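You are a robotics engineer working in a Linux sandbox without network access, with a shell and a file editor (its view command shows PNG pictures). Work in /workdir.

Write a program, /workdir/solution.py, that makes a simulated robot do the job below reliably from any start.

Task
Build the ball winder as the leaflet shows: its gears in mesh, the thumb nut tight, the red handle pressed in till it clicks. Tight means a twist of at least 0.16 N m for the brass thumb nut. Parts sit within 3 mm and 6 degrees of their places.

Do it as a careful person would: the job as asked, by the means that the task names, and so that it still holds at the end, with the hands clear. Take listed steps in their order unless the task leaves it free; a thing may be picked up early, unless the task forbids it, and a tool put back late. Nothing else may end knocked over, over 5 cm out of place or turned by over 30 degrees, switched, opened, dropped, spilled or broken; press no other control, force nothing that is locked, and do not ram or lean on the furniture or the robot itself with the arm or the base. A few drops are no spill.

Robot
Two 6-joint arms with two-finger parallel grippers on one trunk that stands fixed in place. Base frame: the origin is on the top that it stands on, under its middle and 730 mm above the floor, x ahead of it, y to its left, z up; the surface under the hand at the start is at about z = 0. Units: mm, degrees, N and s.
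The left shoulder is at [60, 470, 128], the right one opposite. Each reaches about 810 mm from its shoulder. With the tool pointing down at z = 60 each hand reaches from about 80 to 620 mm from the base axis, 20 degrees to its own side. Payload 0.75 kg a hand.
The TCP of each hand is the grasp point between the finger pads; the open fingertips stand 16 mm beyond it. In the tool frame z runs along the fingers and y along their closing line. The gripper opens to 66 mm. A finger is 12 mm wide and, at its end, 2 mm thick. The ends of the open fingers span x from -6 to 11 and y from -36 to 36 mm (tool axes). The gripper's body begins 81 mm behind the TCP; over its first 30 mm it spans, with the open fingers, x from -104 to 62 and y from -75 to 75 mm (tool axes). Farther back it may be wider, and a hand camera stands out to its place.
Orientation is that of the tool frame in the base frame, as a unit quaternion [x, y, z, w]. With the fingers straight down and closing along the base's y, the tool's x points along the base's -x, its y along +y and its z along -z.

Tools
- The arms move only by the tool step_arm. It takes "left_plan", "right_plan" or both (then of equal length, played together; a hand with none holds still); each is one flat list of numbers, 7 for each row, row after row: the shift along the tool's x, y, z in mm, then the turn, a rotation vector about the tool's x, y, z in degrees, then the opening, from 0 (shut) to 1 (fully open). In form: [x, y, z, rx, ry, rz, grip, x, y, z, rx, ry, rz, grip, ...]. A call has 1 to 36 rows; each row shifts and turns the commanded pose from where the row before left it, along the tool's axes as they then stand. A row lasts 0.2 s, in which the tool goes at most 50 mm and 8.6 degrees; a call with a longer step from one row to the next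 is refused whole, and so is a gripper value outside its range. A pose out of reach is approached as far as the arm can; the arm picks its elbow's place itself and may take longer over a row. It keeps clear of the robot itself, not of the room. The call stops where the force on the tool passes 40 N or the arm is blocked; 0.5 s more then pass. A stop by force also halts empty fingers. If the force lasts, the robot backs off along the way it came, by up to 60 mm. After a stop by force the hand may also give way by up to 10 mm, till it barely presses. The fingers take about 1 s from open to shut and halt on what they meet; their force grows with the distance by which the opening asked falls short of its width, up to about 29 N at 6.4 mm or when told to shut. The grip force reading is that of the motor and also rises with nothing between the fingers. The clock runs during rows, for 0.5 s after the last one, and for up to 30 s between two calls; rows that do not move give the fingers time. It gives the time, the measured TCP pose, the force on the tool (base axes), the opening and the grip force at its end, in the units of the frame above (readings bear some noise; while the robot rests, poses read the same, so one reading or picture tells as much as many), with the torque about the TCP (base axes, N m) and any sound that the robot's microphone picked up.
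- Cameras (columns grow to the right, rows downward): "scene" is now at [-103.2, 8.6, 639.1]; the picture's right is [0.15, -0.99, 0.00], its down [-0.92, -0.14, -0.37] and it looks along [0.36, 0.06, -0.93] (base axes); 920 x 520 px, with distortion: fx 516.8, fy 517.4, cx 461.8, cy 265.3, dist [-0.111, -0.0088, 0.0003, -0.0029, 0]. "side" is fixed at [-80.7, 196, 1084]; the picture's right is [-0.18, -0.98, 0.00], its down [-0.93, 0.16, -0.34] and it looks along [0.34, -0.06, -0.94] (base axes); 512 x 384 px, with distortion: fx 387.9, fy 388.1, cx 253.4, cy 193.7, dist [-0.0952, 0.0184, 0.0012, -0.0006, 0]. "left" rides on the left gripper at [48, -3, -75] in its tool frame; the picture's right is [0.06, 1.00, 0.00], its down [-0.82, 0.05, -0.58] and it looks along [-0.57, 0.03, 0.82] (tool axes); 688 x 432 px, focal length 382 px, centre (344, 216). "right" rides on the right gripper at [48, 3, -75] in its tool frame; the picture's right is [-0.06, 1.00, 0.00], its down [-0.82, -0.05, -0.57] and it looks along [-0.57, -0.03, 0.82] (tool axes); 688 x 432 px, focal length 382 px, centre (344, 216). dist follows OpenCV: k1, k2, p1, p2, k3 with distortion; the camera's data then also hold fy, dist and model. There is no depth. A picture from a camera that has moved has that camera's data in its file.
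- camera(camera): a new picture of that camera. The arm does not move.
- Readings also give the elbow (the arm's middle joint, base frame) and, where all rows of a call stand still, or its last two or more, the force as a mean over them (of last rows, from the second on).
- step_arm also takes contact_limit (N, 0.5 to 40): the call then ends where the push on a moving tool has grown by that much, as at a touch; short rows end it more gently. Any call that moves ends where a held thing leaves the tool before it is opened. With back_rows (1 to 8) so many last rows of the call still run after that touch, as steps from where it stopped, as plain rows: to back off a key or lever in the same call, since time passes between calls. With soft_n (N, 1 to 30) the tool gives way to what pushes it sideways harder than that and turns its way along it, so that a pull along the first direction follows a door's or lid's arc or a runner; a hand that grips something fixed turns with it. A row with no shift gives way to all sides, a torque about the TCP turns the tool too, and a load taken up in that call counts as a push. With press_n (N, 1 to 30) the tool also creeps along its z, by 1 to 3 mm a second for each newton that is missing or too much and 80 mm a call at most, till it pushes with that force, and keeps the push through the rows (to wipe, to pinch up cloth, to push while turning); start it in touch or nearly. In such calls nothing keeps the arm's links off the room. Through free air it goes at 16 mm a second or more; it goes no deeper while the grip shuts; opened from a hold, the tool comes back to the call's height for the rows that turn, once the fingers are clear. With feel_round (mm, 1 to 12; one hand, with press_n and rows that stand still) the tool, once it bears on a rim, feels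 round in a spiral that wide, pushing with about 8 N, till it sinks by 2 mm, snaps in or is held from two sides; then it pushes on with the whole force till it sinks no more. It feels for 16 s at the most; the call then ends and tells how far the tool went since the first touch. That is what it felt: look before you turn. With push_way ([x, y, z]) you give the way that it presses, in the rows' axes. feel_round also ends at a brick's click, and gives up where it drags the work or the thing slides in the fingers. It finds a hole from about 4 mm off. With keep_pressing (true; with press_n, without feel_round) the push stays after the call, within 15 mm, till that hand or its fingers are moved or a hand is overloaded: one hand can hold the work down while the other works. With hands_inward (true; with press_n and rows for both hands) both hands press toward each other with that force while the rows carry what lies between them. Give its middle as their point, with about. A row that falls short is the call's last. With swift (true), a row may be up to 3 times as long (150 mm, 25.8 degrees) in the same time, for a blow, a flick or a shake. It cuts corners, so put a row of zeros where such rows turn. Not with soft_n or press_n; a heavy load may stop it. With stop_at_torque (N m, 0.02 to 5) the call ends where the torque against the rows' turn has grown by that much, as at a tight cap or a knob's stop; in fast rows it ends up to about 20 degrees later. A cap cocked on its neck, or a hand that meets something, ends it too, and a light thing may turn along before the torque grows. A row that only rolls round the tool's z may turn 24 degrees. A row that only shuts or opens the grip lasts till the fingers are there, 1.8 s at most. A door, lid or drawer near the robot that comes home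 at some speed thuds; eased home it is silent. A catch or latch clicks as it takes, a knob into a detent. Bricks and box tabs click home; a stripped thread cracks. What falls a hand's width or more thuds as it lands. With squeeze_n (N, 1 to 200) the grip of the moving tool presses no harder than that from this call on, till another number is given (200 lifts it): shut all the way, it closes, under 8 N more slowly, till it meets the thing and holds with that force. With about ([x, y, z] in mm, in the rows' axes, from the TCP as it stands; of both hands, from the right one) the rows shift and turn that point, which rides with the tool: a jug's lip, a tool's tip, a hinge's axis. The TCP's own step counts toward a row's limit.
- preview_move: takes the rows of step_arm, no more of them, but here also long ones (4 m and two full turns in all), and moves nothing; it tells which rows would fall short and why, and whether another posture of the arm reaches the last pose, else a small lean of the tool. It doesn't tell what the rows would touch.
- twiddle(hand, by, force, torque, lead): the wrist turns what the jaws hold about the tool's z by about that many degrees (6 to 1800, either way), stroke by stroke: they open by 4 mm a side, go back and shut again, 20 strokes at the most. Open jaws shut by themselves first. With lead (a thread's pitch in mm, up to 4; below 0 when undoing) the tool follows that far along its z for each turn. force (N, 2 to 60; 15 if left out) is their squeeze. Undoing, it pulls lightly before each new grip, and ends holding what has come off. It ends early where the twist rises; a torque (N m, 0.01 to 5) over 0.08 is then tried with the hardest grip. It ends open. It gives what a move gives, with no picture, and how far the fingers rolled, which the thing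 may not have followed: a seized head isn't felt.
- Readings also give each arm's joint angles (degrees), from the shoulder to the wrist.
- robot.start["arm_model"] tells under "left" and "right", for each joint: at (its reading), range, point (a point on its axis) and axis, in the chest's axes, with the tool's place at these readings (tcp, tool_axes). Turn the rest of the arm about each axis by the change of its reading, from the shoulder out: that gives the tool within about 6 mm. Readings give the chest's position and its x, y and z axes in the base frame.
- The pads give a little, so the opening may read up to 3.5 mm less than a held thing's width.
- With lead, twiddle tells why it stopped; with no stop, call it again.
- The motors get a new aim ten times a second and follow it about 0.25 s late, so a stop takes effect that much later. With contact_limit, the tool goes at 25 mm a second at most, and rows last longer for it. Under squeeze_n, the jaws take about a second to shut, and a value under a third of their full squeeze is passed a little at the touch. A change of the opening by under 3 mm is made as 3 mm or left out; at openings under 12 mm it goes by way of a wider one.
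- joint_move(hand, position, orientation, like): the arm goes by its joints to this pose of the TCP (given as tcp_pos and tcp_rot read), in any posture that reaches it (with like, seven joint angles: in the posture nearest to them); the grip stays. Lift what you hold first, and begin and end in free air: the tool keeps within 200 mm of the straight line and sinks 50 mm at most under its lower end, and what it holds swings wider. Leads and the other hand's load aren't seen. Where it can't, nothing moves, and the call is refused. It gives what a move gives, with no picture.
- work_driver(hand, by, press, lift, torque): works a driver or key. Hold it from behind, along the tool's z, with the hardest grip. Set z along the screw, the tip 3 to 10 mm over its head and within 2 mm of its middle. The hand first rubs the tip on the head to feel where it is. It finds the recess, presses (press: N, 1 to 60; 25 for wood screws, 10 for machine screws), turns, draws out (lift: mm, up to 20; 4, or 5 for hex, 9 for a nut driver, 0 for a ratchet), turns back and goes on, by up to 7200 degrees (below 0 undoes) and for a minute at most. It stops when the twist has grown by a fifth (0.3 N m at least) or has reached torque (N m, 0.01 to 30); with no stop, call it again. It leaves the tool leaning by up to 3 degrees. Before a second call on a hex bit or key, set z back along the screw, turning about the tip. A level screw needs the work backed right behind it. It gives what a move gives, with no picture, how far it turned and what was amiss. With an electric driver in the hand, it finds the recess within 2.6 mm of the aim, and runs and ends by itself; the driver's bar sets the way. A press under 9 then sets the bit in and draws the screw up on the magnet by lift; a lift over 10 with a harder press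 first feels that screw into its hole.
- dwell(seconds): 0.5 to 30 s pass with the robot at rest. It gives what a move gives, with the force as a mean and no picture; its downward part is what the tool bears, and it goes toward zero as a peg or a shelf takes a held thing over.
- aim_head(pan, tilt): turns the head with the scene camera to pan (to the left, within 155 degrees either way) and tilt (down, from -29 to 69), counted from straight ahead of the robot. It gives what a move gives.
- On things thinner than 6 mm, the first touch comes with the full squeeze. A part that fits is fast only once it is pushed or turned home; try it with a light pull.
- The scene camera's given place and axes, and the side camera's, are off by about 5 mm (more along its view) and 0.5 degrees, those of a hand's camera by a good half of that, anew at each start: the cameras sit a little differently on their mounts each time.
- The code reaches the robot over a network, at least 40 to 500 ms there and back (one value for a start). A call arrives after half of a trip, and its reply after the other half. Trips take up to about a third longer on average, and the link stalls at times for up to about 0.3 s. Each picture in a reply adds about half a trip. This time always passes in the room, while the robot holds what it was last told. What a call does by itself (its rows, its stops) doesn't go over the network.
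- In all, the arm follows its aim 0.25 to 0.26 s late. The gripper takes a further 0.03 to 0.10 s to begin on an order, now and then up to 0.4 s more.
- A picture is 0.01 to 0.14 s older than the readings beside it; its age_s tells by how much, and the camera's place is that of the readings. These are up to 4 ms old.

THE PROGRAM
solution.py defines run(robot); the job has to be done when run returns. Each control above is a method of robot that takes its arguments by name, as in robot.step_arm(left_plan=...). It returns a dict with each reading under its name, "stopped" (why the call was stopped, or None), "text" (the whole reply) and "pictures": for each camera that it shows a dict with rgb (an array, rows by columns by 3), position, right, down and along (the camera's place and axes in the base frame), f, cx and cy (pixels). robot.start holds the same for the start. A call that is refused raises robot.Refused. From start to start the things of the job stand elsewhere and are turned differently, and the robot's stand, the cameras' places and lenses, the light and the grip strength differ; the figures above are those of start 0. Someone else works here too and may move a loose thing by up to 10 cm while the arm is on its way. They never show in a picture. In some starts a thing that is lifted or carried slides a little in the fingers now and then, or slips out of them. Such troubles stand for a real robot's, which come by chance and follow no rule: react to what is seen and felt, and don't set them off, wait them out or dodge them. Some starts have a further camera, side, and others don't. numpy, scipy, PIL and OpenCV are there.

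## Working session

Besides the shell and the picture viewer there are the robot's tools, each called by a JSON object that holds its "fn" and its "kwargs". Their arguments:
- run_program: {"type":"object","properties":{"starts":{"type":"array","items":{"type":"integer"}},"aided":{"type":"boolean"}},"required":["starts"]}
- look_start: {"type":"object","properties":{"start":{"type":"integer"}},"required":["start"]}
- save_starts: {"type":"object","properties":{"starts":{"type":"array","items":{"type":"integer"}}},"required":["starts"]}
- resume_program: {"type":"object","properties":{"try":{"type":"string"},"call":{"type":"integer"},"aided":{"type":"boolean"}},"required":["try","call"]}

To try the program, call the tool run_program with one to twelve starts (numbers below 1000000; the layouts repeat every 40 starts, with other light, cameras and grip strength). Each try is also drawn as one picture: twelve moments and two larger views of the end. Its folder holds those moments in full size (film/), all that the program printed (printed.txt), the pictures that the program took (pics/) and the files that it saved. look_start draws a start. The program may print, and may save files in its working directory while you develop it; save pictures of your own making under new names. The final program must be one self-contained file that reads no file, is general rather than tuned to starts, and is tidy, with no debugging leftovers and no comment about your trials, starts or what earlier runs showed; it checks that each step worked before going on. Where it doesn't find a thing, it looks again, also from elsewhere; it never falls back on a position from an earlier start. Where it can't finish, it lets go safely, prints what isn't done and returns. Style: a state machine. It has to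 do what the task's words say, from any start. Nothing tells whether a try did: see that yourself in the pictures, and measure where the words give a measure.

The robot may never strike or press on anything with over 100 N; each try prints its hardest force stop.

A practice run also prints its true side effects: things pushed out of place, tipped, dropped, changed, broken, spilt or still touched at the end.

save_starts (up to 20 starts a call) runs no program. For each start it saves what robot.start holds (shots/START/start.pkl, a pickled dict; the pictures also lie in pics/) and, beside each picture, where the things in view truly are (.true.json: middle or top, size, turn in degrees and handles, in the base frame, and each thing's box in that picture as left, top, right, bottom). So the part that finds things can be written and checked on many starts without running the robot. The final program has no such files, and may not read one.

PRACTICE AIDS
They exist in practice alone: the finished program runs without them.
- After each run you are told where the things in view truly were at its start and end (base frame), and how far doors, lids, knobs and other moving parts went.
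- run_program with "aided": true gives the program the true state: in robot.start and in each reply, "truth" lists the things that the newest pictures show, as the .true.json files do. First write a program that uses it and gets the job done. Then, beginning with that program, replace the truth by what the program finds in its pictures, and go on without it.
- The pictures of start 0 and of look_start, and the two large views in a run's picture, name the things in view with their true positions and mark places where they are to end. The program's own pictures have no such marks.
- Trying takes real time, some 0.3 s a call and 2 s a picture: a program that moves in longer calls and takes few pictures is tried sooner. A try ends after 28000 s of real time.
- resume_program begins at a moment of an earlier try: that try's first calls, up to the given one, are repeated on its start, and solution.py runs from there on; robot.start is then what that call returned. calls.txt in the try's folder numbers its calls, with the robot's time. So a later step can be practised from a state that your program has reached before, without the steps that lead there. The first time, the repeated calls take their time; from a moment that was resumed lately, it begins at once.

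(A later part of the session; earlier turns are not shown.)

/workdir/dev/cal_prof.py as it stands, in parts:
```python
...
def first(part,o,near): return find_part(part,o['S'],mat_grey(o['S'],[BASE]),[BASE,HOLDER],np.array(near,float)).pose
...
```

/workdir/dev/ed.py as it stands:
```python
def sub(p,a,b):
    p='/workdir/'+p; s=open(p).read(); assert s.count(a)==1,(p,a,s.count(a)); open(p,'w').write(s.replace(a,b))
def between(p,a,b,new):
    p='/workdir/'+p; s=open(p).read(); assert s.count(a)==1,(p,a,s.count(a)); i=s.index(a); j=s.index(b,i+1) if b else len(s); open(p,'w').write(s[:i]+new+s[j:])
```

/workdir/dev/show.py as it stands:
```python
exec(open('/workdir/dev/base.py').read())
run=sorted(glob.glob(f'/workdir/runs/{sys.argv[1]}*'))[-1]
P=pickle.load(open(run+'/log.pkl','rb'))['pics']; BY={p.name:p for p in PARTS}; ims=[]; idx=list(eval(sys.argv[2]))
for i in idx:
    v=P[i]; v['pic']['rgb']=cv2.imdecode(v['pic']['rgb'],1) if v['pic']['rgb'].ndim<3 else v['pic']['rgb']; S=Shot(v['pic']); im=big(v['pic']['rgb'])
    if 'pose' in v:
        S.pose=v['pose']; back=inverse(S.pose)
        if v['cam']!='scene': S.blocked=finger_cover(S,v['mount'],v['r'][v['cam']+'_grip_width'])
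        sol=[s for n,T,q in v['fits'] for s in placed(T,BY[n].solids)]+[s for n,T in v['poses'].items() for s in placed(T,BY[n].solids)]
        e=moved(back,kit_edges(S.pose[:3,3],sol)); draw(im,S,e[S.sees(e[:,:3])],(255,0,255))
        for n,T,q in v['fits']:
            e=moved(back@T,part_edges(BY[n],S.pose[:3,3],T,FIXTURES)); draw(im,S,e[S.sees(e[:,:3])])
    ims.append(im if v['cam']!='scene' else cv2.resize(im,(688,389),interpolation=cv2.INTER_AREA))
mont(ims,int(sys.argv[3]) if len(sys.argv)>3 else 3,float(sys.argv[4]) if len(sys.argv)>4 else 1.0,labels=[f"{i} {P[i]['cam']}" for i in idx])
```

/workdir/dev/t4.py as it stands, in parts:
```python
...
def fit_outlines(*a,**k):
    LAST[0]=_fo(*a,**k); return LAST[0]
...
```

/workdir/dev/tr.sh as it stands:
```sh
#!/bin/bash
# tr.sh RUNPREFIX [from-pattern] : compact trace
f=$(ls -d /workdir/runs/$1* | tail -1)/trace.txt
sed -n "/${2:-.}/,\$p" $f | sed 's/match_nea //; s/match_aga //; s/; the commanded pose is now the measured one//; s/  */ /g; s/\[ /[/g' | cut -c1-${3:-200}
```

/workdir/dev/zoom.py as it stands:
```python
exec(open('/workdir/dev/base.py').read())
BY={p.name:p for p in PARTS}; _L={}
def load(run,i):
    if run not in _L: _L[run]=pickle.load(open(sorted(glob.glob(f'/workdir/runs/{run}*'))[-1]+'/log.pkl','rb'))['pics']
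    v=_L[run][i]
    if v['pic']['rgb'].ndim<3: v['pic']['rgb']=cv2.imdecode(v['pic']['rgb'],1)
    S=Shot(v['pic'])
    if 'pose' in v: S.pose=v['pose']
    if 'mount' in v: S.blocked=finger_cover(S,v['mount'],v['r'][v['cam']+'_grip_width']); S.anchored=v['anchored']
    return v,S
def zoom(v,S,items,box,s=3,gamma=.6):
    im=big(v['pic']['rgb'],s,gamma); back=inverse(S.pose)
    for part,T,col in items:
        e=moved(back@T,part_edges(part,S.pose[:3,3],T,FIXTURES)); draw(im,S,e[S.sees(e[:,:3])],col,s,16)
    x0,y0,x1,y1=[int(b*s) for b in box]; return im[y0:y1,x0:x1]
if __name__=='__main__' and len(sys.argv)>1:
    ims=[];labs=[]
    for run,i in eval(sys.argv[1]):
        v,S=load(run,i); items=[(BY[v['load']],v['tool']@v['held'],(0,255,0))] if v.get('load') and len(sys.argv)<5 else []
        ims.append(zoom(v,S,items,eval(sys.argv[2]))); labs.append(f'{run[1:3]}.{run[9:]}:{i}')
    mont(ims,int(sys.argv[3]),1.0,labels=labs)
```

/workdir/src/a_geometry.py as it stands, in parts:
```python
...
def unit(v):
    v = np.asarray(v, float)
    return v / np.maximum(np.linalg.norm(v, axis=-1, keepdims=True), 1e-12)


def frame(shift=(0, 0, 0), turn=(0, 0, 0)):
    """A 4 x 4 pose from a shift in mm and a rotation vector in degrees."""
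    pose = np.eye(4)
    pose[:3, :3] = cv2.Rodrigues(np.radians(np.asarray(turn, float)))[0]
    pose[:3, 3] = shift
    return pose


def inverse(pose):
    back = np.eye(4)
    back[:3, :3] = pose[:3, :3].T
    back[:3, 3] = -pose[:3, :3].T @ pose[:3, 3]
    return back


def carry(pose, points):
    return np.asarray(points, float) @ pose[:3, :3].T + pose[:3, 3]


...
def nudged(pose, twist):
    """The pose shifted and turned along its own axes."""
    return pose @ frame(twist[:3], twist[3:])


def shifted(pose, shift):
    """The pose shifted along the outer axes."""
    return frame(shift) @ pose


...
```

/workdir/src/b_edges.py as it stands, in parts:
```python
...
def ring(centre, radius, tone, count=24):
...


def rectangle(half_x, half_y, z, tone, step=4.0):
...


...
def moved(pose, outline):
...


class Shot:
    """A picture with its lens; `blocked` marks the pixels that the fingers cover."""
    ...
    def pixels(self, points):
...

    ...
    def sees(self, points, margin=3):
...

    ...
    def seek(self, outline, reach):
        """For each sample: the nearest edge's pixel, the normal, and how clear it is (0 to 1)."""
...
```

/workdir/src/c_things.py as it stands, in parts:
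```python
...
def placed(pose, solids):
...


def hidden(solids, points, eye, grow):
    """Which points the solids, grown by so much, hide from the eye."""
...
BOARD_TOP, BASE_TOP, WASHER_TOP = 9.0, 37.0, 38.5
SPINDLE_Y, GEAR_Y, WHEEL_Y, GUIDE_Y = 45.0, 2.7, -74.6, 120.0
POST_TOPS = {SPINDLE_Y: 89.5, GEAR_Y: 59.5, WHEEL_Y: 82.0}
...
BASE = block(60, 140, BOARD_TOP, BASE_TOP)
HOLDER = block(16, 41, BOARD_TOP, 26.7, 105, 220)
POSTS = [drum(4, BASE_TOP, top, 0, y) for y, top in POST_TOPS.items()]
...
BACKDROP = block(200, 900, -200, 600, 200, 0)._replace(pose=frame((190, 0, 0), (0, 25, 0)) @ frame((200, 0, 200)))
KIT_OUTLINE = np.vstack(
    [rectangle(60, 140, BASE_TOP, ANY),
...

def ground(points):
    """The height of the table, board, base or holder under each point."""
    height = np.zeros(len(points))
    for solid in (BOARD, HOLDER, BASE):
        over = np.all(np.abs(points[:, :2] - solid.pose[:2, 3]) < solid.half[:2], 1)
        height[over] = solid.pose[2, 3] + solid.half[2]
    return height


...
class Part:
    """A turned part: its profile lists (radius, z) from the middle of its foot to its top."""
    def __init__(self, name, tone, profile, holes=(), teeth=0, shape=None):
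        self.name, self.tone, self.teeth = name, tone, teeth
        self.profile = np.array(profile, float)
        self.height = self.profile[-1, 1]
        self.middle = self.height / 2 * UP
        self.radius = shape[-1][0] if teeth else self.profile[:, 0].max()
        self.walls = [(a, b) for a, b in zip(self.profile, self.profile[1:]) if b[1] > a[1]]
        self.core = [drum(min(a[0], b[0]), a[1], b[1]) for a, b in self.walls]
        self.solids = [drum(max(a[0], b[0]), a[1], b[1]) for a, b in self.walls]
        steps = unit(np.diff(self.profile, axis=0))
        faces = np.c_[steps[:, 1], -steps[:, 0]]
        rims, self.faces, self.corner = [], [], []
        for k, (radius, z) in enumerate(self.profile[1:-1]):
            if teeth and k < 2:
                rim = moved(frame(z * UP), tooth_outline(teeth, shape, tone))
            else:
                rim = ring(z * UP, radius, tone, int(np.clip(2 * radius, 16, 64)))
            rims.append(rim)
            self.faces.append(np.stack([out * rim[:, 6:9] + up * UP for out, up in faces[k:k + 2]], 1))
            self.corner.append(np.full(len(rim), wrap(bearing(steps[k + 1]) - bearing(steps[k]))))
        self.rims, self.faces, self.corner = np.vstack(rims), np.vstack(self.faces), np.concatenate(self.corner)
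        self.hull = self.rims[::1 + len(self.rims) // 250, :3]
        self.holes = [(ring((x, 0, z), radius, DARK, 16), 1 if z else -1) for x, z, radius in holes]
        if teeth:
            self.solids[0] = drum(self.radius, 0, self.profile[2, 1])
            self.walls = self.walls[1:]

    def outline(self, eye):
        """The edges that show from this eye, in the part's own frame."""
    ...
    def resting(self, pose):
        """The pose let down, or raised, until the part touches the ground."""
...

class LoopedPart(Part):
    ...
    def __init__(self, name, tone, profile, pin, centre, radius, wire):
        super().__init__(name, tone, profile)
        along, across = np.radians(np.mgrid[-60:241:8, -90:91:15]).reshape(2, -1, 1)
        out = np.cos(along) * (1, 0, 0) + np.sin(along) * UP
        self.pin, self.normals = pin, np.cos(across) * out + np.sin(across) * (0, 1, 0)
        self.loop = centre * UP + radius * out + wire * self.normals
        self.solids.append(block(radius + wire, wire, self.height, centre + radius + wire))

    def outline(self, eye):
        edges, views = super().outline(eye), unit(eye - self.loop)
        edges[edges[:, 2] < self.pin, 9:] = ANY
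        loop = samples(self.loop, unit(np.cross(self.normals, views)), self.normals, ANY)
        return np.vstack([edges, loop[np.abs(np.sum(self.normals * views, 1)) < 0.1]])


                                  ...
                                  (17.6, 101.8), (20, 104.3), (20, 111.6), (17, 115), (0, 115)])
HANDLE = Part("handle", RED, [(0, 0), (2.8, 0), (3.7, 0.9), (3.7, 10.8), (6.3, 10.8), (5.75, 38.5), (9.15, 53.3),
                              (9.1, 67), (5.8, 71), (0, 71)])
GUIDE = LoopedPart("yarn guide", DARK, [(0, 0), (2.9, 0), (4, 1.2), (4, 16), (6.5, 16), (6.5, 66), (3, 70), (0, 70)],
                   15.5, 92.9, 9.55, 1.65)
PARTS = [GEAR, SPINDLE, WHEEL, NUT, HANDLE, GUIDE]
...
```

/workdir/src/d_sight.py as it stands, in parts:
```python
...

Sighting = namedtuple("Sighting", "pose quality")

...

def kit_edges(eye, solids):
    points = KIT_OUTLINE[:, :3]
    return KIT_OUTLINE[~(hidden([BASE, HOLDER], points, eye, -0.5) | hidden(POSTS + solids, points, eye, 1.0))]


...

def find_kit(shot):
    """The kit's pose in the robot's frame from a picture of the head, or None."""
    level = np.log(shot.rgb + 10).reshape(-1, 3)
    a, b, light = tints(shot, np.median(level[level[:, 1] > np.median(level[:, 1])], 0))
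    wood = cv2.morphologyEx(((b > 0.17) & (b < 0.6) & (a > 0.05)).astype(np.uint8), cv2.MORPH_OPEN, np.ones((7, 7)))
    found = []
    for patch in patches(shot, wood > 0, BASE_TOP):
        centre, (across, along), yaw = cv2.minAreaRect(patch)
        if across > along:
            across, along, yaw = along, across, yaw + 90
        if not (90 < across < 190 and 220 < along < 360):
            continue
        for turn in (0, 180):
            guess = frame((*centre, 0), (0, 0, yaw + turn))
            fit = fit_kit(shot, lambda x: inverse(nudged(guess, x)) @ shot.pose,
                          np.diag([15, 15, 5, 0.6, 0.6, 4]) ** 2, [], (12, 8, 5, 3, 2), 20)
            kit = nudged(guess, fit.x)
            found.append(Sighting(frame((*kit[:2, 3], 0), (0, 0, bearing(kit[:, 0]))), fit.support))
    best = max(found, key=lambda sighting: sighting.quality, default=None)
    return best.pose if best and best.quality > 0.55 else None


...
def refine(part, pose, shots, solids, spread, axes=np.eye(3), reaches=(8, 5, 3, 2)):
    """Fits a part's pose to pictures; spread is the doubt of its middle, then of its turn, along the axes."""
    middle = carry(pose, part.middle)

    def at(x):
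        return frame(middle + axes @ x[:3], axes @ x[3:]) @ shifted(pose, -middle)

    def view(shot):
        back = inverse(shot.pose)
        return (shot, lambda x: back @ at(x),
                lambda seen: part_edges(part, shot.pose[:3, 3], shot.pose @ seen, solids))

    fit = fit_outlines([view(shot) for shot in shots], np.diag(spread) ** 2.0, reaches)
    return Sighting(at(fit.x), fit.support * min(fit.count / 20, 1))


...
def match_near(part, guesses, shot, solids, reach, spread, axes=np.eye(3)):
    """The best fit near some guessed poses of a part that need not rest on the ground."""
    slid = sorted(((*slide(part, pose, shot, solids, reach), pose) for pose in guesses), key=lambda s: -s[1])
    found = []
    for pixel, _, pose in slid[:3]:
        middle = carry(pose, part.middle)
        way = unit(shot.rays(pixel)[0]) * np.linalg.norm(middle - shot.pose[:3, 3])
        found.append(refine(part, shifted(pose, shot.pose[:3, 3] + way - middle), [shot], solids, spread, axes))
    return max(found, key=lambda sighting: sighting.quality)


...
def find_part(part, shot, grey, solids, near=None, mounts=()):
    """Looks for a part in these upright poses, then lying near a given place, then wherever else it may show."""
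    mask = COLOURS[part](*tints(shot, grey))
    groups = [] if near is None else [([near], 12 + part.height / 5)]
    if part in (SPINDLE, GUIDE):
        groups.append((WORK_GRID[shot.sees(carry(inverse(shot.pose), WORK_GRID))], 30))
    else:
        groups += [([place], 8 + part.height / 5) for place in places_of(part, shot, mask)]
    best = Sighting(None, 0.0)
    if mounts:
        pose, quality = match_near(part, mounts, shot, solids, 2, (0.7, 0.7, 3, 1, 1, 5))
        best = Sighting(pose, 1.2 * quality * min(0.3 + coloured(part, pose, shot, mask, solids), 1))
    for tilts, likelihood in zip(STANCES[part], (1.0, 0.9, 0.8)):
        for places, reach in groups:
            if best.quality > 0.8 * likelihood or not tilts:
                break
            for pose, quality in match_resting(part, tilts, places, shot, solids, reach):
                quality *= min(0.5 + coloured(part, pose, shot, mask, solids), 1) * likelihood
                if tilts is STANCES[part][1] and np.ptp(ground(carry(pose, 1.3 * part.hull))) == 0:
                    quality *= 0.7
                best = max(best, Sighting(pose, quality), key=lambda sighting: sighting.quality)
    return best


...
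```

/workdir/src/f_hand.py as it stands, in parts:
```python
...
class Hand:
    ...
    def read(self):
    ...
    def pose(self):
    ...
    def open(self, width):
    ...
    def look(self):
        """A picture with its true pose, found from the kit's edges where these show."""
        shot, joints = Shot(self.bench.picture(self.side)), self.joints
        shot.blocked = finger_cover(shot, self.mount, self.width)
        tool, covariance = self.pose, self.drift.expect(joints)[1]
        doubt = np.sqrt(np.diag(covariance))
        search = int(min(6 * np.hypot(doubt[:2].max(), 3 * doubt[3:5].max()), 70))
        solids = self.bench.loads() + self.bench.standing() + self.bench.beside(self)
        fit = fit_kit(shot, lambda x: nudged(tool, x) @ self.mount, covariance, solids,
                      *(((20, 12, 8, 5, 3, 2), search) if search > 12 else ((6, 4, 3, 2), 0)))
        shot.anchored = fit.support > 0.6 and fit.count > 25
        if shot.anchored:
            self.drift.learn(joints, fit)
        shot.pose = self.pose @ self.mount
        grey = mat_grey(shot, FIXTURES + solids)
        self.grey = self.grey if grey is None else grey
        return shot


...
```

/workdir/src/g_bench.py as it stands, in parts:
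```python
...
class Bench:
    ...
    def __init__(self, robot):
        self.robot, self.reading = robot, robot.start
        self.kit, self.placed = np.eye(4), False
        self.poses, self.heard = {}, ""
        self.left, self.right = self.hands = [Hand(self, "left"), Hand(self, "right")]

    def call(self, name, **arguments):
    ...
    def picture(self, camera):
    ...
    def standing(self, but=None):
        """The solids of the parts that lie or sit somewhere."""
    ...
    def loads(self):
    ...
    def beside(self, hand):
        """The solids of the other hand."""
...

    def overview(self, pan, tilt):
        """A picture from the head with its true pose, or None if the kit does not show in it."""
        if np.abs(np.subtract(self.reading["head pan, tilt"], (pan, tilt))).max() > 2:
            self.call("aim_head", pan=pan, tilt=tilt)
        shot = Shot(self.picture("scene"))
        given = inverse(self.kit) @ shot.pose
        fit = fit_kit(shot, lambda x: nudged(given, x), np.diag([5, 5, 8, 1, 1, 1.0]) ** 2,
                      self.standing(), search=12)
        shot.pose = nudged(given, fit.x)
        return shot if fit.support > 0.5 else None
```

View /workdir/view/a.png

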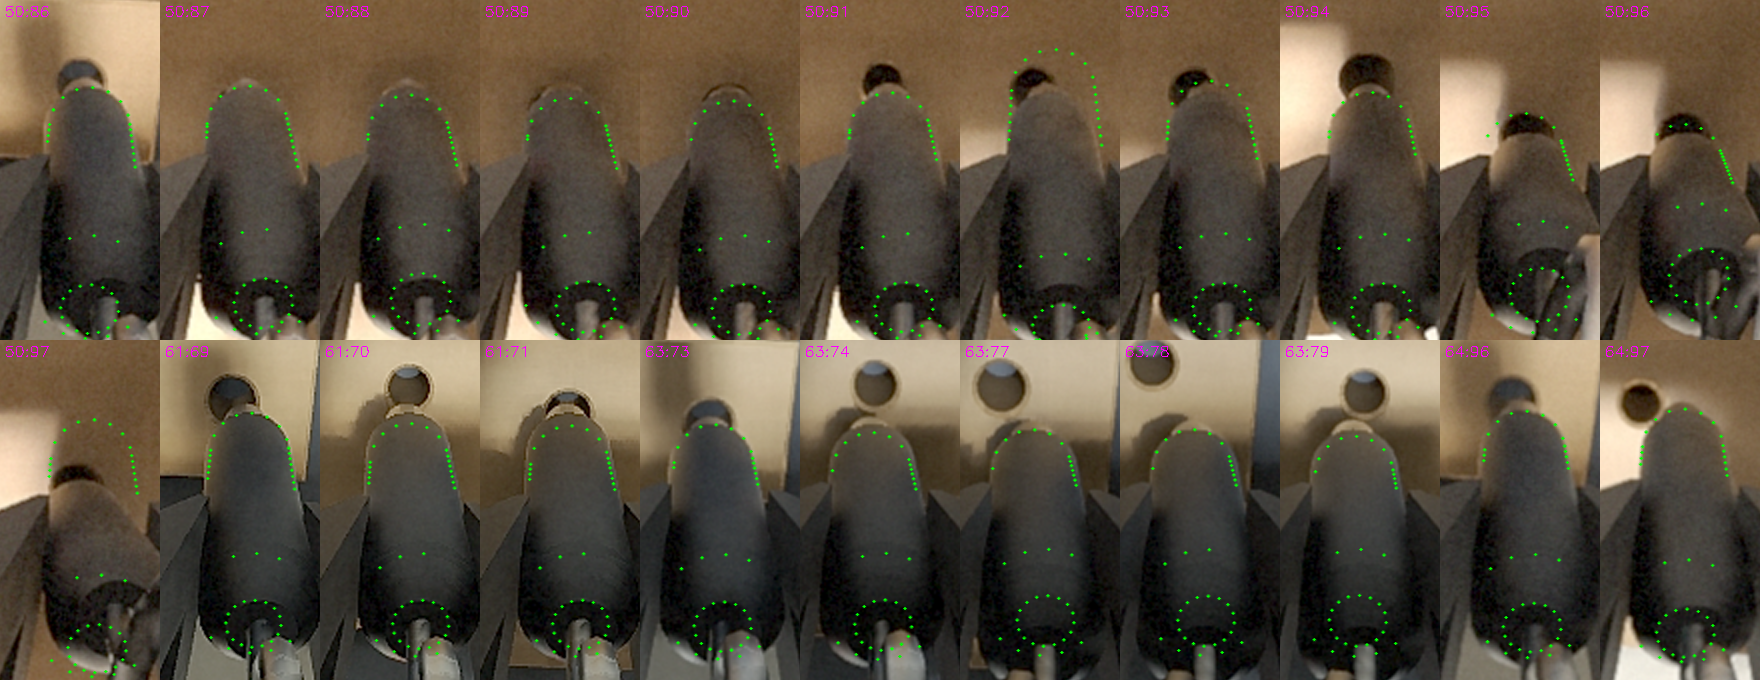

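```bash
cd /workdir && dev/tr.sh 016_start1 "== enter \[266" 150 | head -14;  dev/tr.sh 016_start4 "== enter \[325" 150 | head -40; python dev/show.py 016_start4 "[86,87,89,90,91,92]" 3 0.8
```

```text
== enter [266] t=509.5 real=624 handle right
 [267] glide to [35.4 -76.6 44.5] miss [0.4 0.5 3.2] [-0. -0.2 -0.1] F [0.2, 2.0, 5.7]
 [268] glide to [35.4 -76.6 44.7] miss [0.1 0.2 -0.6] [-0.2 -0. -0.1] F [0.5, 3.9, 7.9]
 [269] pic 64 r LOOSE d=0.0/0.0 at [36.1 -75.8 110.6] w 17.5
 handle q0.85 [35.5 -76.5 44.1] tilt 0.3 yaw 139.9
== press [269] t=512.7 real=634 handle right
 [270] glide to [35.4 -76.6 39.7] miss [0.1 0.7 3.7] [0.1 -0.1 0.1] F [2.6, 10.3, 18.3]
 [271] push (10, 8) {'push_way': [0.00746593002696526, 0.0006186202853249488, 0.9999719382051555]} tcp [36. -75.5 110. ] tilt 0.4 F [1.1, 9.1, 17.0] T
 [272 t=520.0] step_arm {'press_n': 16, 'push_way': [0.007460037309841338, 0.0006270790739927079, 0.9999719769149389]} heard: snap
 [272] push (16, 8) {'push_way': [0.007460037309841338, 0.0006270790739927079, 0.9999719769149389]} tcp [37. -75.2 108.7] tilt 0.9 F [1.7, 9.9, 21.0] 
 [273] push (1, 6) {} tcp [36.1 -78.7 109. ] tilt 0.2 F [-3.1, -7.2, 1.9] T [0.41, -0.09, -0.03]
== release [273] t=522.0 real=652 handle right
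== verify [275] t=525.6 real=655 handle right
 [276] pic 65 r d=0.1/0.0 at [37.8 -79.5 149.8] w 37.2
== enter [325] t=674.4 real=842 handle right
 [326] glide to [7. -38.4 44.5] miss [2.2 3.1 7.4] [0.9 -0.5 0. ] F [-0.9, -4.9, 10.2]
 [327] glide to [7. -38.4 48.9] miss [-1.3 0.5 -3.8] [-0.2 0.4 0. ] F [0.4, -3.9, 1.6]
 [328] pic 86 r d=0.1/0.0 at [7.4 -36.7 111.3] w 17.2
 handle q0.79 [4.6 -39. 45.4] tilt 2.0 yaw 140.0
== press [328] t=677.4 real=848 handle right
 [329] glide to [7. -38.4 39.7] miss [-1.3 -0.5 3.2] [-0. -0.1 0.1] F [3.2, 14.3, 5.4]
 [330 t=680.9] step_arm {'press_n': 10, 'push_way': [0.02516221423463069, -0.003647542788694417, 0.9996767269504756]} heard: snap
 [330] push (10, 8) {'push_way': [0.02516221423463069, -0.003647542788694417, 0.9996767269504756]} tcp [7.7 -37.2 107.7] tilt 2.9 F [1.4, 7.1, 13.5] T
 [331] push (1, 6) {} tcp [7.6 -37.3 107.8] tilt 2.7 F [-0.2, -2.0, 1.9] T [0.25, -0.06, 0.03]
== release [331] t=682.6 real=859 handle right
== verify [333] t=685.4 real=862 handle right
 [334] pic 87 r d=0.1/0.0 at [6. -39.4 154. ] w 37.2
 handle q0.86 [5.2 -39.2 45.8] tilt 0.8 yaw 140.0
 SETBACK the handle is not in its seat
== recover [334] t=685.4 real=863 handle right
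== survey [336] t=688.3 real=864 handle right
 [338] pic 88 overview True
 find_part handle q0.86 [5.9 -39.2 41.9] tilt 0.5 yaw 0.0
 find_part yarn guide q0.94 [105.5 245.1 10.9] tilt 0.7 yaw -0.5
== search [338] t=692.5 real=868 handle right
 [340] pic 89 r d=0.5/0.5 at [7.7 -43. 131. ] w 66.0
 find_part handle q0.98 [8.1 -39.3 44.5] tilt 0.5 yaw 0.0
== choose [340] t=701.0 real=875 handle right
== approach [340] t=701.0 real=876 handle right
 [342] pic 90 r d=0.7/0.2 at [8.2 -36.7 163.5] w 38.0
 handle q0.79 [6. -39.6 44.5] tilt 0.4 yaw -0.2
 [343] settle 0x True [-0.9 -0.9 -0.4]
 [344] pic 91 r d=0.3/0.1 at [8.1 -37.4 131.6] w 38.0
 handle q0.82 [6.1 -39.6 44.2] tilt 0.5 yaw -0.4
== take [344] t=707.6 real=881 handle right
 [347] settle 1x True [-0.7 -0.9 -0.1]
== press [348] t=712.6 real=886 handle right
 [349] glide to [7. -38.4 39.7] miss [1. -0.5 3.7] [0.5 -0.2 -0. ] F [-1.5, -12.3, 3.2]
 [350] push (1, 6) {} tcp [8.6 -36.3 108.2] tilt 0.6 F [-1.7, -8.9, 6.2] T [-0.44, 0.06, 0.06]
== release [350] t=715.6 real=891 handle right
== verify [352] t=718.4 real=893 handle right
 [353] pic 92 r d=0.0/0.0 at [7.6 -34.5 146.2] w 37.4
 handle q0.86 [7.9 -39.4 43. ] tilt 0.4 yaw -0.4
== survey [353] t=718.4 real=894 yarn guide right
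```

View /workdir/view/a.png

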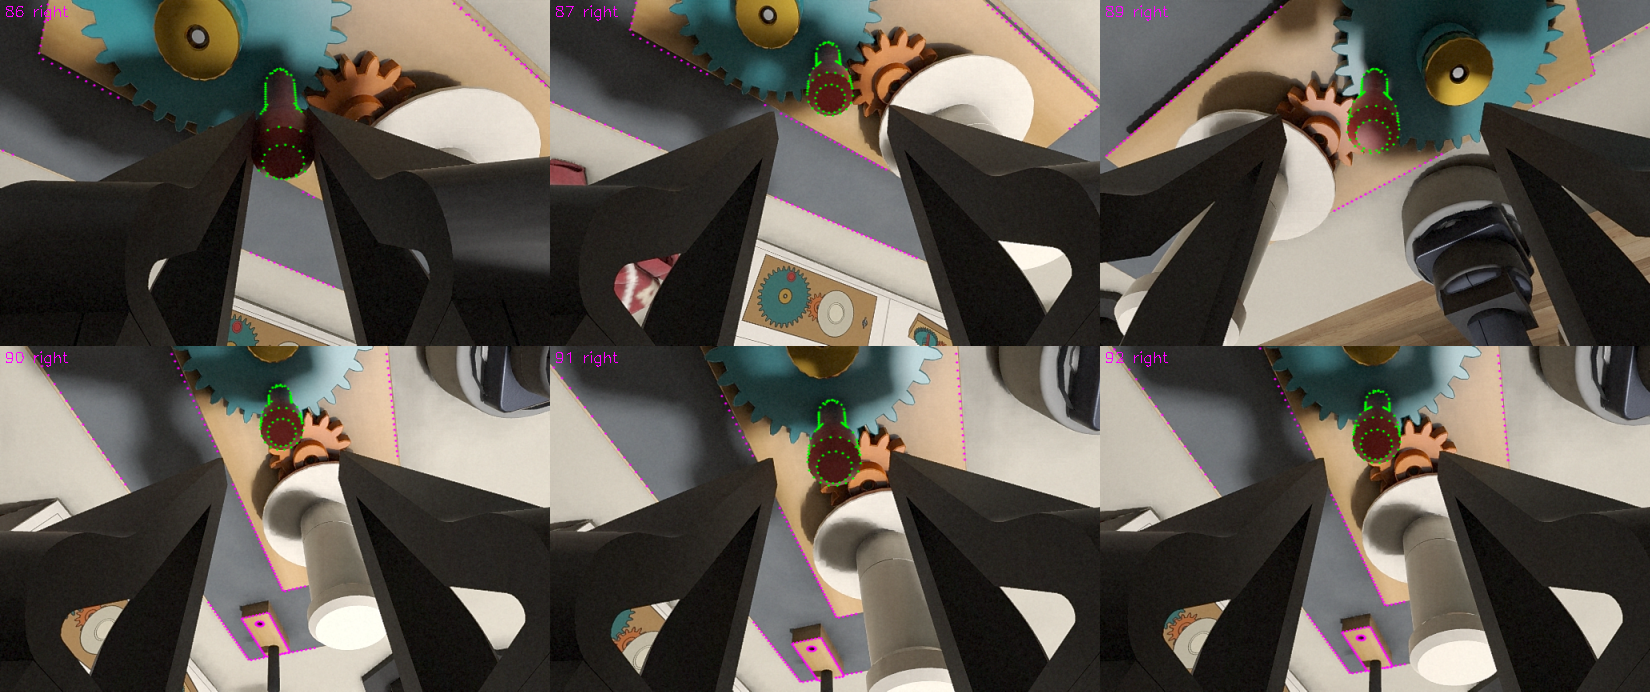

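```bash
cd /workdir && cat > dev/t5.py <<'E'
import sys; A=sys.argv[1:]; sys.argv=sys.argv[:1]
exec(open('/workdir/dev/zoom.py').read())
onbase=KIT_OUTLINE[:,2]>30
for run in A:
    load(run,0); print(run)
    for i,v in enumerate(_L[run]):
        if v['cam']!='scene' or 'pose' not in v: continue
        v,S=load(run,i); sol=[s for n,T in v['poses'].items() for s in placed(T,BY[n].solids)]+[s for n,T,q in v['fits'] for s in placed(T,BY[n].solids)]
        P=S.pose; e=kit_edges(P[:3,3],sol); b=e[:,2]>30
        if i<3 or 'first' not in dir() or first[0]!=run: first=(run,P)
        P=first[1]
        def pl(k): return lambda x: inverse(P)@frame((x[k],x[k+1],0),(0,0,x[k+2]))
        f=fit_outlines([(S,pl(0),lambda p:e[b]),(S,pl(3),lambda p:e[~b])],np.diag([3,3,2,3,3,2.])**2,(5,3,2))
        print('  ',i,len(v['poses']),'base',f.x[:3].round(1),'board',f.x[3:].round(1),'%.2f'%f.support,v['r']['head pan, tilt'])
E
python dev/t5.py 016_start1 016_start3 016_start4 016_start2
```

```text
016_start1
   3 0 base [-0.   0.   0.1] board [ 0. -0. -0.] 0.99 [0.0, 67.0]
   16 1 base [-0.1  0.1  0.1] board [ 0.  0. -0.] 0.99 [0.0, 67.0]
   25 2 base [0.1 0.  0. ] board [ 0.1  0.  -0. ] 1.00 [0.0, 67.0]
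   38 3 base [ 0.1 -0.   0. ] board [ 0.  0. -0.] 1.00 [0.0, 67.0]
   54 4 base [-0.9  0.1 -0.4] board [ 0.1  0.1 -0. ] 1.00 [0.0, 67.0]
   66 5 base [-0.8  0.1 -0.4] board [ 0.1  0.1 -0. ] 0.99 [0.0, 67.0]
016_start3
   3 0 base [-0.  0.  0.] board [ 0. -0. -0.] 0.99 [0.0, 67.0]
   16 1 base [-0.2  0.1  0. ] board [-0.  0. -0.] 1.00 [0.0, 67.0]
   25 2 base [-0.2  0.1  0. ] board [-0.  0. -0.] 1.00 [0.0, 67.0]
   38 3 base [-0.3  0.1  0. ] board [-0.1  0.  -0. ] 1.00 [0.0, 67.0]
   54 4 base [-0.6 -0.1 -0.2] board [-0.1  0.2 -0. ] 1.00 [0.0, 67.0]
   70 5 base [-0.7  0.2 -0.2] board [-0.1  0.3 -0. ] 1.00 [0.0, 67.0]
016_start4
   3 0 base [-0.1  0.   0. ] board [ 0.1 -0.   0. ] 1.00 [0.0, 67.0]
   16 1 base [-0.1 -0.1  0. ] board [ 0.1 -0.  -0. ] 1.00 [0.0, 67.0]
   25 1 base [-0.1 -0.1  0. ] board [ 0.1 -0.1 -0. ] 1.00 [0.0, 67.0]
   28 1 base [-0.1 -0.1  0. ] board [ 0.1 -0.  -0. ] 1.00 [0.0, 67.0]
   39 1 base [-0.1 -0.1  0. ] board [ 0.2 -0.   0. ] 1.00 [0.0, 67.0]
   54 2 base [-0.1 -0.   0. ] board [ 0.1 -0.  -0. ] 1.00 [0.0, 67.0]
   63 3 base [-0.1 -0.1  0. ] board [ 0.1 -0.  -0. ] 1.00 [0.0, 67.0]
   76 4 base [-1.2 -0.  -0.7] board [ 0.3  0.1 -0. ] 1.00 [0.0, 67.0]
   88 4 base [-1.2  0.1 -0.7] board [ 0.3  0.1 -0. ] 1.00 [0.0, 67.0]
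   93 5 base [-1.2  0.1 -0.7] board [ 0.3  0.1 -0. ] 1.00 [0.0, 67.0]
016_start2
   3 0 base [-0.1  0.   0. ] board [ 0. -0.  0.] 1.00 [0.1, 67.1]
   16 1 base [ 0.   0.1 -0. ] board [ 0.1 -0.  -0. ] 1.00 [0.1, 67.1]
   25 2 base [ 0.   0.3 -0. ] board [ 0.1  0.  -0. ] 1.00 [0.1, 67.1]
   38 3 base [-0.   0.3 -0. ] board [ 0.2  0.  -0. ] 1.00 [0.1, 67.1]
   52 4 base [ 0.   2.3 -0.2] board [ 0.2  0.2 -0. ] 1.00 [0.1, 67.1]
   70 4 base [-0.5  2.3 -0.3] board [ 0.1  0.3 -0. ] 1.00 [0.1, 67.1]
   108 4 base [-4.3  1.1 -1.6] board [-0.2  0.3 -0. ] 0.99 [0.1, 67.1]
   112 4 base [-4.3  1.1 -1.6] board [-0.2  0.2 -0. ] 0.99 [0.1, 67.1]
```

```bash
cd /workdir && cat > dev/t6.py <<'E'
import sys; A=sys.argv[1:]; sys.argv=sys.argv[:1]
exec(open('/workdir/dev/zoom.py').read())
mounted=[('016_start4',i) for i in (87,89,90,91,92)]+[('016_start1',65),('016_start3',69)]
free=[('016_start2',i) for i in (53,54,55,56,57,58,59,60,78,79,94,98,100)]+[('016_start1',i) for i in (55,56,57,58,59,60)]+[('016_start4',i) for i in (77,78,79,80,81,82)]+[('016_start3',i) for i in (55,56,57,58)]
def mk(p):
    rp,zs,rs,rn,zn,rk,zk,rc,zc,rt=p
    return Part("handle", RED, [(0, 0), (rp-.9, 0), (rp, 0.9), (rp, zs), (rs, zs), (rn, zn), (rk, zk),(rc, zc), (rt, 71), (0, 71)])
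p0=np.array([3.7,10.8,6.3,5.75,38.5,9.15,53.3,9.1,67,5.8])
data=[]
for run,i in mounted+free:
    v,S=load(run,i); f=[T for n,T,q in v['fits'] if n=='handle']
    if not f: print('no',run,i); continue
    T=f[0].copy(); m=(run,i) in mounted
    if m:
        c=carry(T,HANDLE.middle); ray=c-S.pose[:3,3]; T=shifted(T,ray*(40.5-T[2,3])/ray[2])
    data.append([run,i,S,T,m])
p=p0.copy()
for it in range(4):
    H=mk(p); obs=[]
    for d in data:
        run,i,S,T,m=d
        s=refine(H,T,[S],[],(1,1,.01,1,1,.1) if m else (1,1,1,2,2,2),np.eye(3),(3,2)); d[3]=T=s.pose
        eye=carry(inverse(T),S.pose[:3,3]); e=H.outline(eye); e=e[S.sees(carry(inverse(S.pose)@T,e[:,:3]))]
        tgt,nrm,clr=S.seek(moved(inverse(S.pose)@T,e),2)
        r=np.hypot(e[:,0],e[:,1]); pr=H.profile
        # place on the profile
        seg=np.array([np.argmin([np.linalg.norm(np.array([ri,zi])-(a+np.clip((np.array([ri,zi])-a)@(b-a)/((b-a)@(b-a)),0,1)*(b-a))) for a,b in zip(pr,pr[1:])]) for ri,zi in zip(r,e[:,2])])
        t=np.array([np.clip((np.array([ri,zi])-pr[k])@(pr[k+1]-pr[k])/np.sum((pr[k+1]-pr[k])**2),0,1) for ri,zi,k in zip(r,e[:,2],seg)])
        obs.append((S,T,m,unit(e[:,:2]),seg,t,tgt,nrm,clr))
    def prof(p):
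        rp,zs,rs,rn,zn,rk,zk,rc,zc,rt=p
        return np.array([(0, 0), (rp-.9, 0), (rp, 0.9), (rp, zs), (rs, zs), (rn, zn), (rk, zk),(rc, zc), (rt, 71), (0, 71)])
    def res(x):
        pr=prof(x[:10]); out=[(x[:10]-p0)/1.0]
        for k,(S,T,m,u,seg,t,tgt,nrm,clr) in enumerate(obs):
            y=x[10+6*k:16+6*k]; rz=pr[seg]+t[:,None]*(pr[seg+1]-pr[seg]); P=np.c_[u*rz[:,:1],rz[:,1]]
            out+=[np.sum((S.pixels(carry(nudged(T,y),P))-tgt)*nrm,1)*clr,y/((2,2,.1,1,1,.1) if m else (3,3,3,3,3,.1))]
        return np.concatenate(out)
    sol=least_squares(res,np.r_[p,np.zeros(6*len(obs))],loss='soft_l1',f_scale=.5,max_nfev=8); p=sol.x[:10]; print(p.round(2),sol.cost)
    for k,d in enumerate(data): d[3]=nudged(d[3],sol.x[10+6*k:16+6*k])
H=mk(p)
for run,i,S,T,m in data:
    v,_=load(run,i); T0=[T for n,T,q in v['fits'] if n=='handle'][0]
    s=refine(H,T,[S],[],(4,4,4,4,4,4),np.eye(3),(4,3,2)); s0=refine(HANDLE,T0,[S],[],(4,4,4,4,4,4),np.eye(3),(4,3,2))
    print(run,i,m,s0.pose[:3,3].round(1),'%.2f'%s0.quality,s.pose[:3,3].round(1),'%.2f'%s.quality,'rest %.1f %.1f'%((HANDLE.resting(s0.pose)-s0.pose)[2,3],(H.resting(s.pose)-s.pose)[2,3]))
E
time python dev/t6.py
```

```text
[ 3.73 11.03  6.34  5.8  39.04  9.31 52.87  9.38 67.04  5.93] 380.08524204200626
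[ 3.74 11.08  6.36  5.81 39.25  9.31 52.65  9.42 67.04  5.94] 367.3397527305817
[ 3.75 11.1   6.37  5.79 39.32  9.33 52.68  9.42 67.04  5.94] 361.8243144184514
[ 3.75 11.11  6.37  5.77 39.29  9.36 52.75  9.42 67.04  5.94] 361.870800683612
016_start4 87 True [  5.2 -39.2  45.1] 0.84 [  5.9 -38.7  41.4] 0.83 rest -8.1 -4.4
016_start4 89 True [  8.  -39.3  44.4] 0.81 [  7.5 -38.8  41.5] 0.79 rest -7.4 -4.5
016_start4 90 True [  6.1 -39.7  44.5] 0.74 [  6.3 -39.1  40.6] 0.75 rest -7.5 -3.6
016_start4 91 True [  6.2 -39.4  43.7] 0.78 [  6.3 -38.8  41. ] 0.85 rest -6.7 -4.0
016_start4 92 True [  7.8 -39.8  43.7] 0.79 [  7.9 -39.6  40.5] 0.85 rest -6.7 -3.4
016_start1 65 True [ 33.9 -79.5  45.4] 0.85 [ 34.7 -79.1  41.8] 0.91 rest -8.4 -4.8
016_start3 69 True [-11.  -40.1  45.7] 0.75 [-10.3 -39.7  42.2] 0.76 rest -8.7 -5.2
016_start2 53 False [126.1 -74.8  22.2] 0.56 [127.7 -74.7  19.5] 0.58 rest -0.9 1.3
016_start2 54 False [125.6 -74.4  22.5] 0.65 [126.4 -74.6  20.7] 0.62 rest -1.4 0.3
016_start2 55 False [124.3 -71.9  53.6] 0.65 [125. -72.  52.] 0.69 rest -31.7 -30.3
016_start2 56 False [ 63.6 -15.1 164.4] 0.75 [ 63.7 -16.  164. ] 0.68 rest -127.9 -127.5
016_start2 57 False [ 63.1 -20.4 164.1] 0.79 [ 63.7 -17.4 162.3] 0.81 rest -126.3 -125.8
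016_start2 58 False [ 62.6 -19.8 163.8] 0.79 [ 63.3 -17.4 162.3] 0.80 rest -125.0 -124.6
016_start2 59 False [ 63.6 -18.6 163.6] 0.81 [ 64.1 -17.1 162.7] 0.82 rest -127.1 -127.6
016_start2 60 False [ 42.6 -87.7  67.5] 0.74 [ 43.1 -87.8  65.7] 0.72 rest -30.4 -28.6
016_start2 78 False [ 78.1 -30.2 157.9] 0.82 [ 79.1 -29.  156.6] 0.78 rest -145.4 -145.0
016_start2 79 False [ 36.7 -83.   67.1] 0.74 [ 37.1 -82.8  65.2] 0.73 rest -30.1 -28.2
016_start2 94 False [ 34.5 -87.1  69.8] 0.84 [ 34.9 -87.1  68.6] 0.80 rest -32.7 -31.6
016_start2 98 False [ 35.7 -85.5  71.9] 0.82 [ 36.  -85.5  71.1] 0.72 rest -34.4 -33.6
016_start2 100 False [ 35.2 -86.8  59.3] 0.92 [ 35.4 -86.8  58.7] 0.86 rest -22.3 -21.7
016_start1 55 False [  82.3 -100.    13.7] 0.83 [  81.8 -101.2   12.2] 0.85 rest 0.7 2.2
016_start1 56 False [ 82.8 -98.5  15.5] 0.66 [ 82.4 -99.5  14.6] 0.64 rest -1.4 -0.1
016_start1 57 False [ 83.3 -98.6  44.7] 0.81 [ 83.1 -99.   44.6] 0.81 rest -30.5 -30.1
016_start1 58 False [ 80.6 -29.  148.3] 0.73 [ 80.7 -28.8 147.9] 0.78 rest -137.9 -137.5
016_start1 59 False [ 78.2 -30.3 151.8] 0.79 [ 79.2 -28.5 149.3] 0.79 rest -141.4 -138.9
016_start1 60 False [ 78.2 -30.2 151.3] 0.74 [ 79.5 -28.4 149.1] 0.71 rest -140.9 -138.7
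016_start4 77 False [186.1 107.8   2.1] 0.90 [186.3 106.6  -1.1] 0.86 rest 4.8 7.6
016_start4 78 False [185.4 106.    1.8] 0.77 [185.4 105.9   1.6] 0.78 rest 5.9 8.4
016_start4 79 False [185.4 111.2  27.1] 0.95 [185.3 110.2  26.1] 0.78 rest -22.0 -20.7
016_start4 80 False [ 87.4 -26.  157.3] 0.75 [ 87.3 -25.8 154.9] 0.65 rest -146.4 -143.9
016_start4 81 False [ 86.3 -29.1 161.3] 0.69 [ 87.7 -26.8 159.1] 0.71 rest -150.3 -148.1
016_start4 82 False [ 86.5 -29.  160.9] 0.81 [ 87.7 -26.7 159.4] 0.81 rest -150.0 -148.4
016_start3 55 False [ 39.2 338.2   4.1] 0.74 [ 39.2 337.5   2. ] 0.78 rest -0.8 1.3
016_start3 56 False [ 39.1 337.8   2.6] 0.73 [ 39.2 337.1   0.7] 0.76 rest 0.6 2.6
016_start3 57 False [ 36.  341.8  33.7] 0.72 [ 36.  341.1  31.9] 0.74 rest -29.6 -28.6
016_start3 58 False [ 67.9 -11.  150.8] 0.77 [ 68.9 -12.  149.8] 0.80 rest -139.8 -138.8
real	0m16.945s
user	0m21.875s
sys	0m0.351s
```

```bash
cd /workdir && cp -r src dev/src_016 && python - <<'E'
exec(open('dev/ed.py').read())
# ---- things
between('src/c_things.py','HANDLE = Part(','GUIDE = Looped','''HANDLE = Part("handle", RED, [(0, 0), (2.85, 0), (3.75, 0.9), (3.75, 11), (6.35, 11), (5.8, 39.3), (9.35, 52.8),
                              (9.4, 67), (5.95, 71), (0, 71)])
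''')
between('src/c_things.py','KIT_OUTLINE = np.vstack(','def ground','''BASE_OUTLINE = np.vstack([rectangle(60, 140, BASE_TOP, (0.8, 0.55, -0.2)), ring((0, GUIDE_Y, BASE_TOP), 4.2, DARK, 16)]
                         + [ring((0, y, WASHER_TOP), 9.1, ANY, 20) for y in POST_TOPS])
BOARD_OUTLINE = np.vstack([moved(frame((45, -5, 0)), rectangle(111, 295.8, BOARD_TOP, DARK, 6.0)),
                           moved(frame((105, 220, 0)), rectangle(16.1, 41.1, 26.6, ANY)),
                           ring((105, 195, 26.6), 4.5, DARK, 12)])


''')
sub('src/c_things.py','''        self.name, self.tone, self.teeth = name, tone, teeth
''','''        self.name, self.tone, self.teeth = name, tone, teeth
        self.body = self
''')
sub('src/c_things.py','''        super().__init__(name, tone, profile)
''','''        super().__init__(name, tone, profile)
        self.body = Part(name, tone, [(0, pin)] + [point for point in profile if point[1] >= pin][1:])
''')
sub('src/c_things.py','edges[edges[:, 2] < self.pin, 9:] = ANY','edges[edges[:, 2] < self.pin - 0.5, 9:] = ANY')
sub('src/c_things.py','15.5, 92.9','16, 92.9')
# ---- sight
sub('src/d_sight.py','Sighting = namedtuple("Sighting", "pose quality")','''# The quality is the share of a thing's edges that show where they should; the count is their number.
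Sighting = namedtuple("Sighting", "pose quality count", defaults=[0])''')
between('src/d_sight.py','def kit_edges','def find_kit','''def kit_edges(outline, eye, solids):
    points = outline[:, :3]
    return outline[~(hidden([BASE, HOLDER], points, eye, -0.5) | hidden(POSTS + solids, points, eye, 1.0))]


def fit_kit(shot, place, covariance, board, solids, reaches=(8, 5, 3, 2), search=0):
    """Fits the edges of the base and of the board, which has the given pose; place(x) is the camera's pose."""
    outline = np.vstack([BASE_OUTLINE, moved(board, BOARD_OUTLINE)])
    view = (shot, lambda x: inverse(place(x)), lambda pose: kit_edges(outline, inverse(pose)[:3, 3], solids))
    return fit_outlines([view], covariance, reaches, search)


def find_base_shift(shot, board, solids):
    """How the base has slid on the board, as a pose."""
    def slid(x):
        return frame((x[6], x[7], 0), x[8] * UP)

    def back(x):
        return inverse(nudged(shot.pose, x[:6]))

    on_base, on_board = (kit_edges(outline, shot.pose[:3, 3], solids)
                         for outline in (BASE_OUTLINE, moved(board, BOARD_OUTLINE)))
    fit = fit_outlines([(shot, lambda x: back(x) @ slid(x), lambda pose: on_base), (shot, back, lambda pose: on_board)],
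                       np.diag([3, 3, 3, 0.5, 0.5, 0.5, 5, 5, 3]) ** 2)
    return slid(fit.x * (fit.support > 0.6))


''')
sub('src/d_sight.py','np.diag([15, 15, 5, 0.6, 0.6, 4]) ** 2, [], (12','np.diag([15, 15, 5, 0.6, 0.6, 4]) ** 2, np.eye(4), [], (12')
sub('src/d_sight.py','fit.support * min(fit.count / 20, 1))','fit.support * min(fit.count / 20, 1), fit.count)')
sub('src/d_sight.py','''[shot], solids, spread, axes))
    return max(found, key=lambda sighting: sighting.quality)''','''[shot], solids, spread, axes))
    return max(found, key=lambda sighting: sighting.quality * sighting.count)''')
sub('src/d_sight.py','''        pose, quality = match_near(part, mounts''','''        pose, quality, _ = match_near(part, mounts''')
sub('src/d_sight.py','for pose, quality in match_resting','for pose, quality, _ in match_resting')
# ---- hand, bench
sub('src/f_hand.py','self.mount, covariance, solids,','self.mount, covariance, self.bench.board, solids,')
sub('src/g_bench.py','self.kit, self.placed = np.eye(4), False','self.kit, self.board, self.placed = np.eye(4), np.eye(4), False')
between('src/g_bench.py','    def overview',None,'''    def overview(self, pan, tilt):
        """A picture from the head with its true pose, or None. The kit's frame follows the base if that has slid."""
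        if np.abs(np.subtract(self.reading["head pan, tilt"], (pan, tilt))).max() > 2:
            self.call("aim_head", pan=pan, tilt=tilt)
        shot = Shot(self.picture("scene"))
        solids = self.standing() + self.loads() + self.beside(self.left) + self.beside(self.right)
        shot.pose, doubt = inverse(self.kit) @ shot.pose, np.diag([5, 5, 8, 1, 1, 1.0]) ** 2
        for search in (12, 0):
            fit = fit_kit(shot, lambda x: nudged(shot.pose, x), doubt, self.board, solids, search=search)
            shot.pose = nudged(shot.pose, fit.x)
            if fit.support < 0.5:
                return None
            if search:
                shift = find_base_shift(shot, self.board, solids)
                self.kit, self.board, shot.pose = self.kit @ shift, inverse(shift) @ self.board, inverse(shift) @ shot.pose
        return shot
''')
E
grep -n "KIT_OUTLINE\|kit_edges\|pose, quality" src/* dev/*.py | grep -v "^dev/cal\|^dev/an_"
```

```text
src/d_sight.py:54:def kit_edges(outline, eye, solids):
src/d_sight.py:62:    view = (shot, lambda x: inverse(place(x)), lambda pose: kit_edges(outline, inverse(pose)[:3, 3], solids))
src/d_sight.py:74:    on_base, on_board = (kit_edges(outline, shot.pose[:3, 3], solids)
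src/d_sight.py:221:        pose, quality, _ = match_near(part, mounts, shot, solids, 2, (0.7, 0.7, 3, 1, 1, 5))
src/d_sight.py:227:            for pose, quality, _ in match_resting(part, tilts, places, shot, solids, reach):
src/d_sight.py:231:                best = max(best, Sighting(pose, quality), key=lambda sighting: sighting.quality)
src/i_job.py:237:            pose, quality = match_near(part, [pose], taker.look(), bench.beside(taker), 12, (4, 4, 4, 3, 3, 3))
dev/show.py:10:        e=moved(back,kit_edges(S.pose[:3,3],sol)); draw(im,S,e[S.sees(e[:,:3])],(255,0,255))
dev/t5.py:3:onbase=KIT_OUTLINE[:,2]>30
dev/t5.py:9:        P=S.pose; e=kit_edges(P[:3,3],sol); b=e[:,2]>30
```

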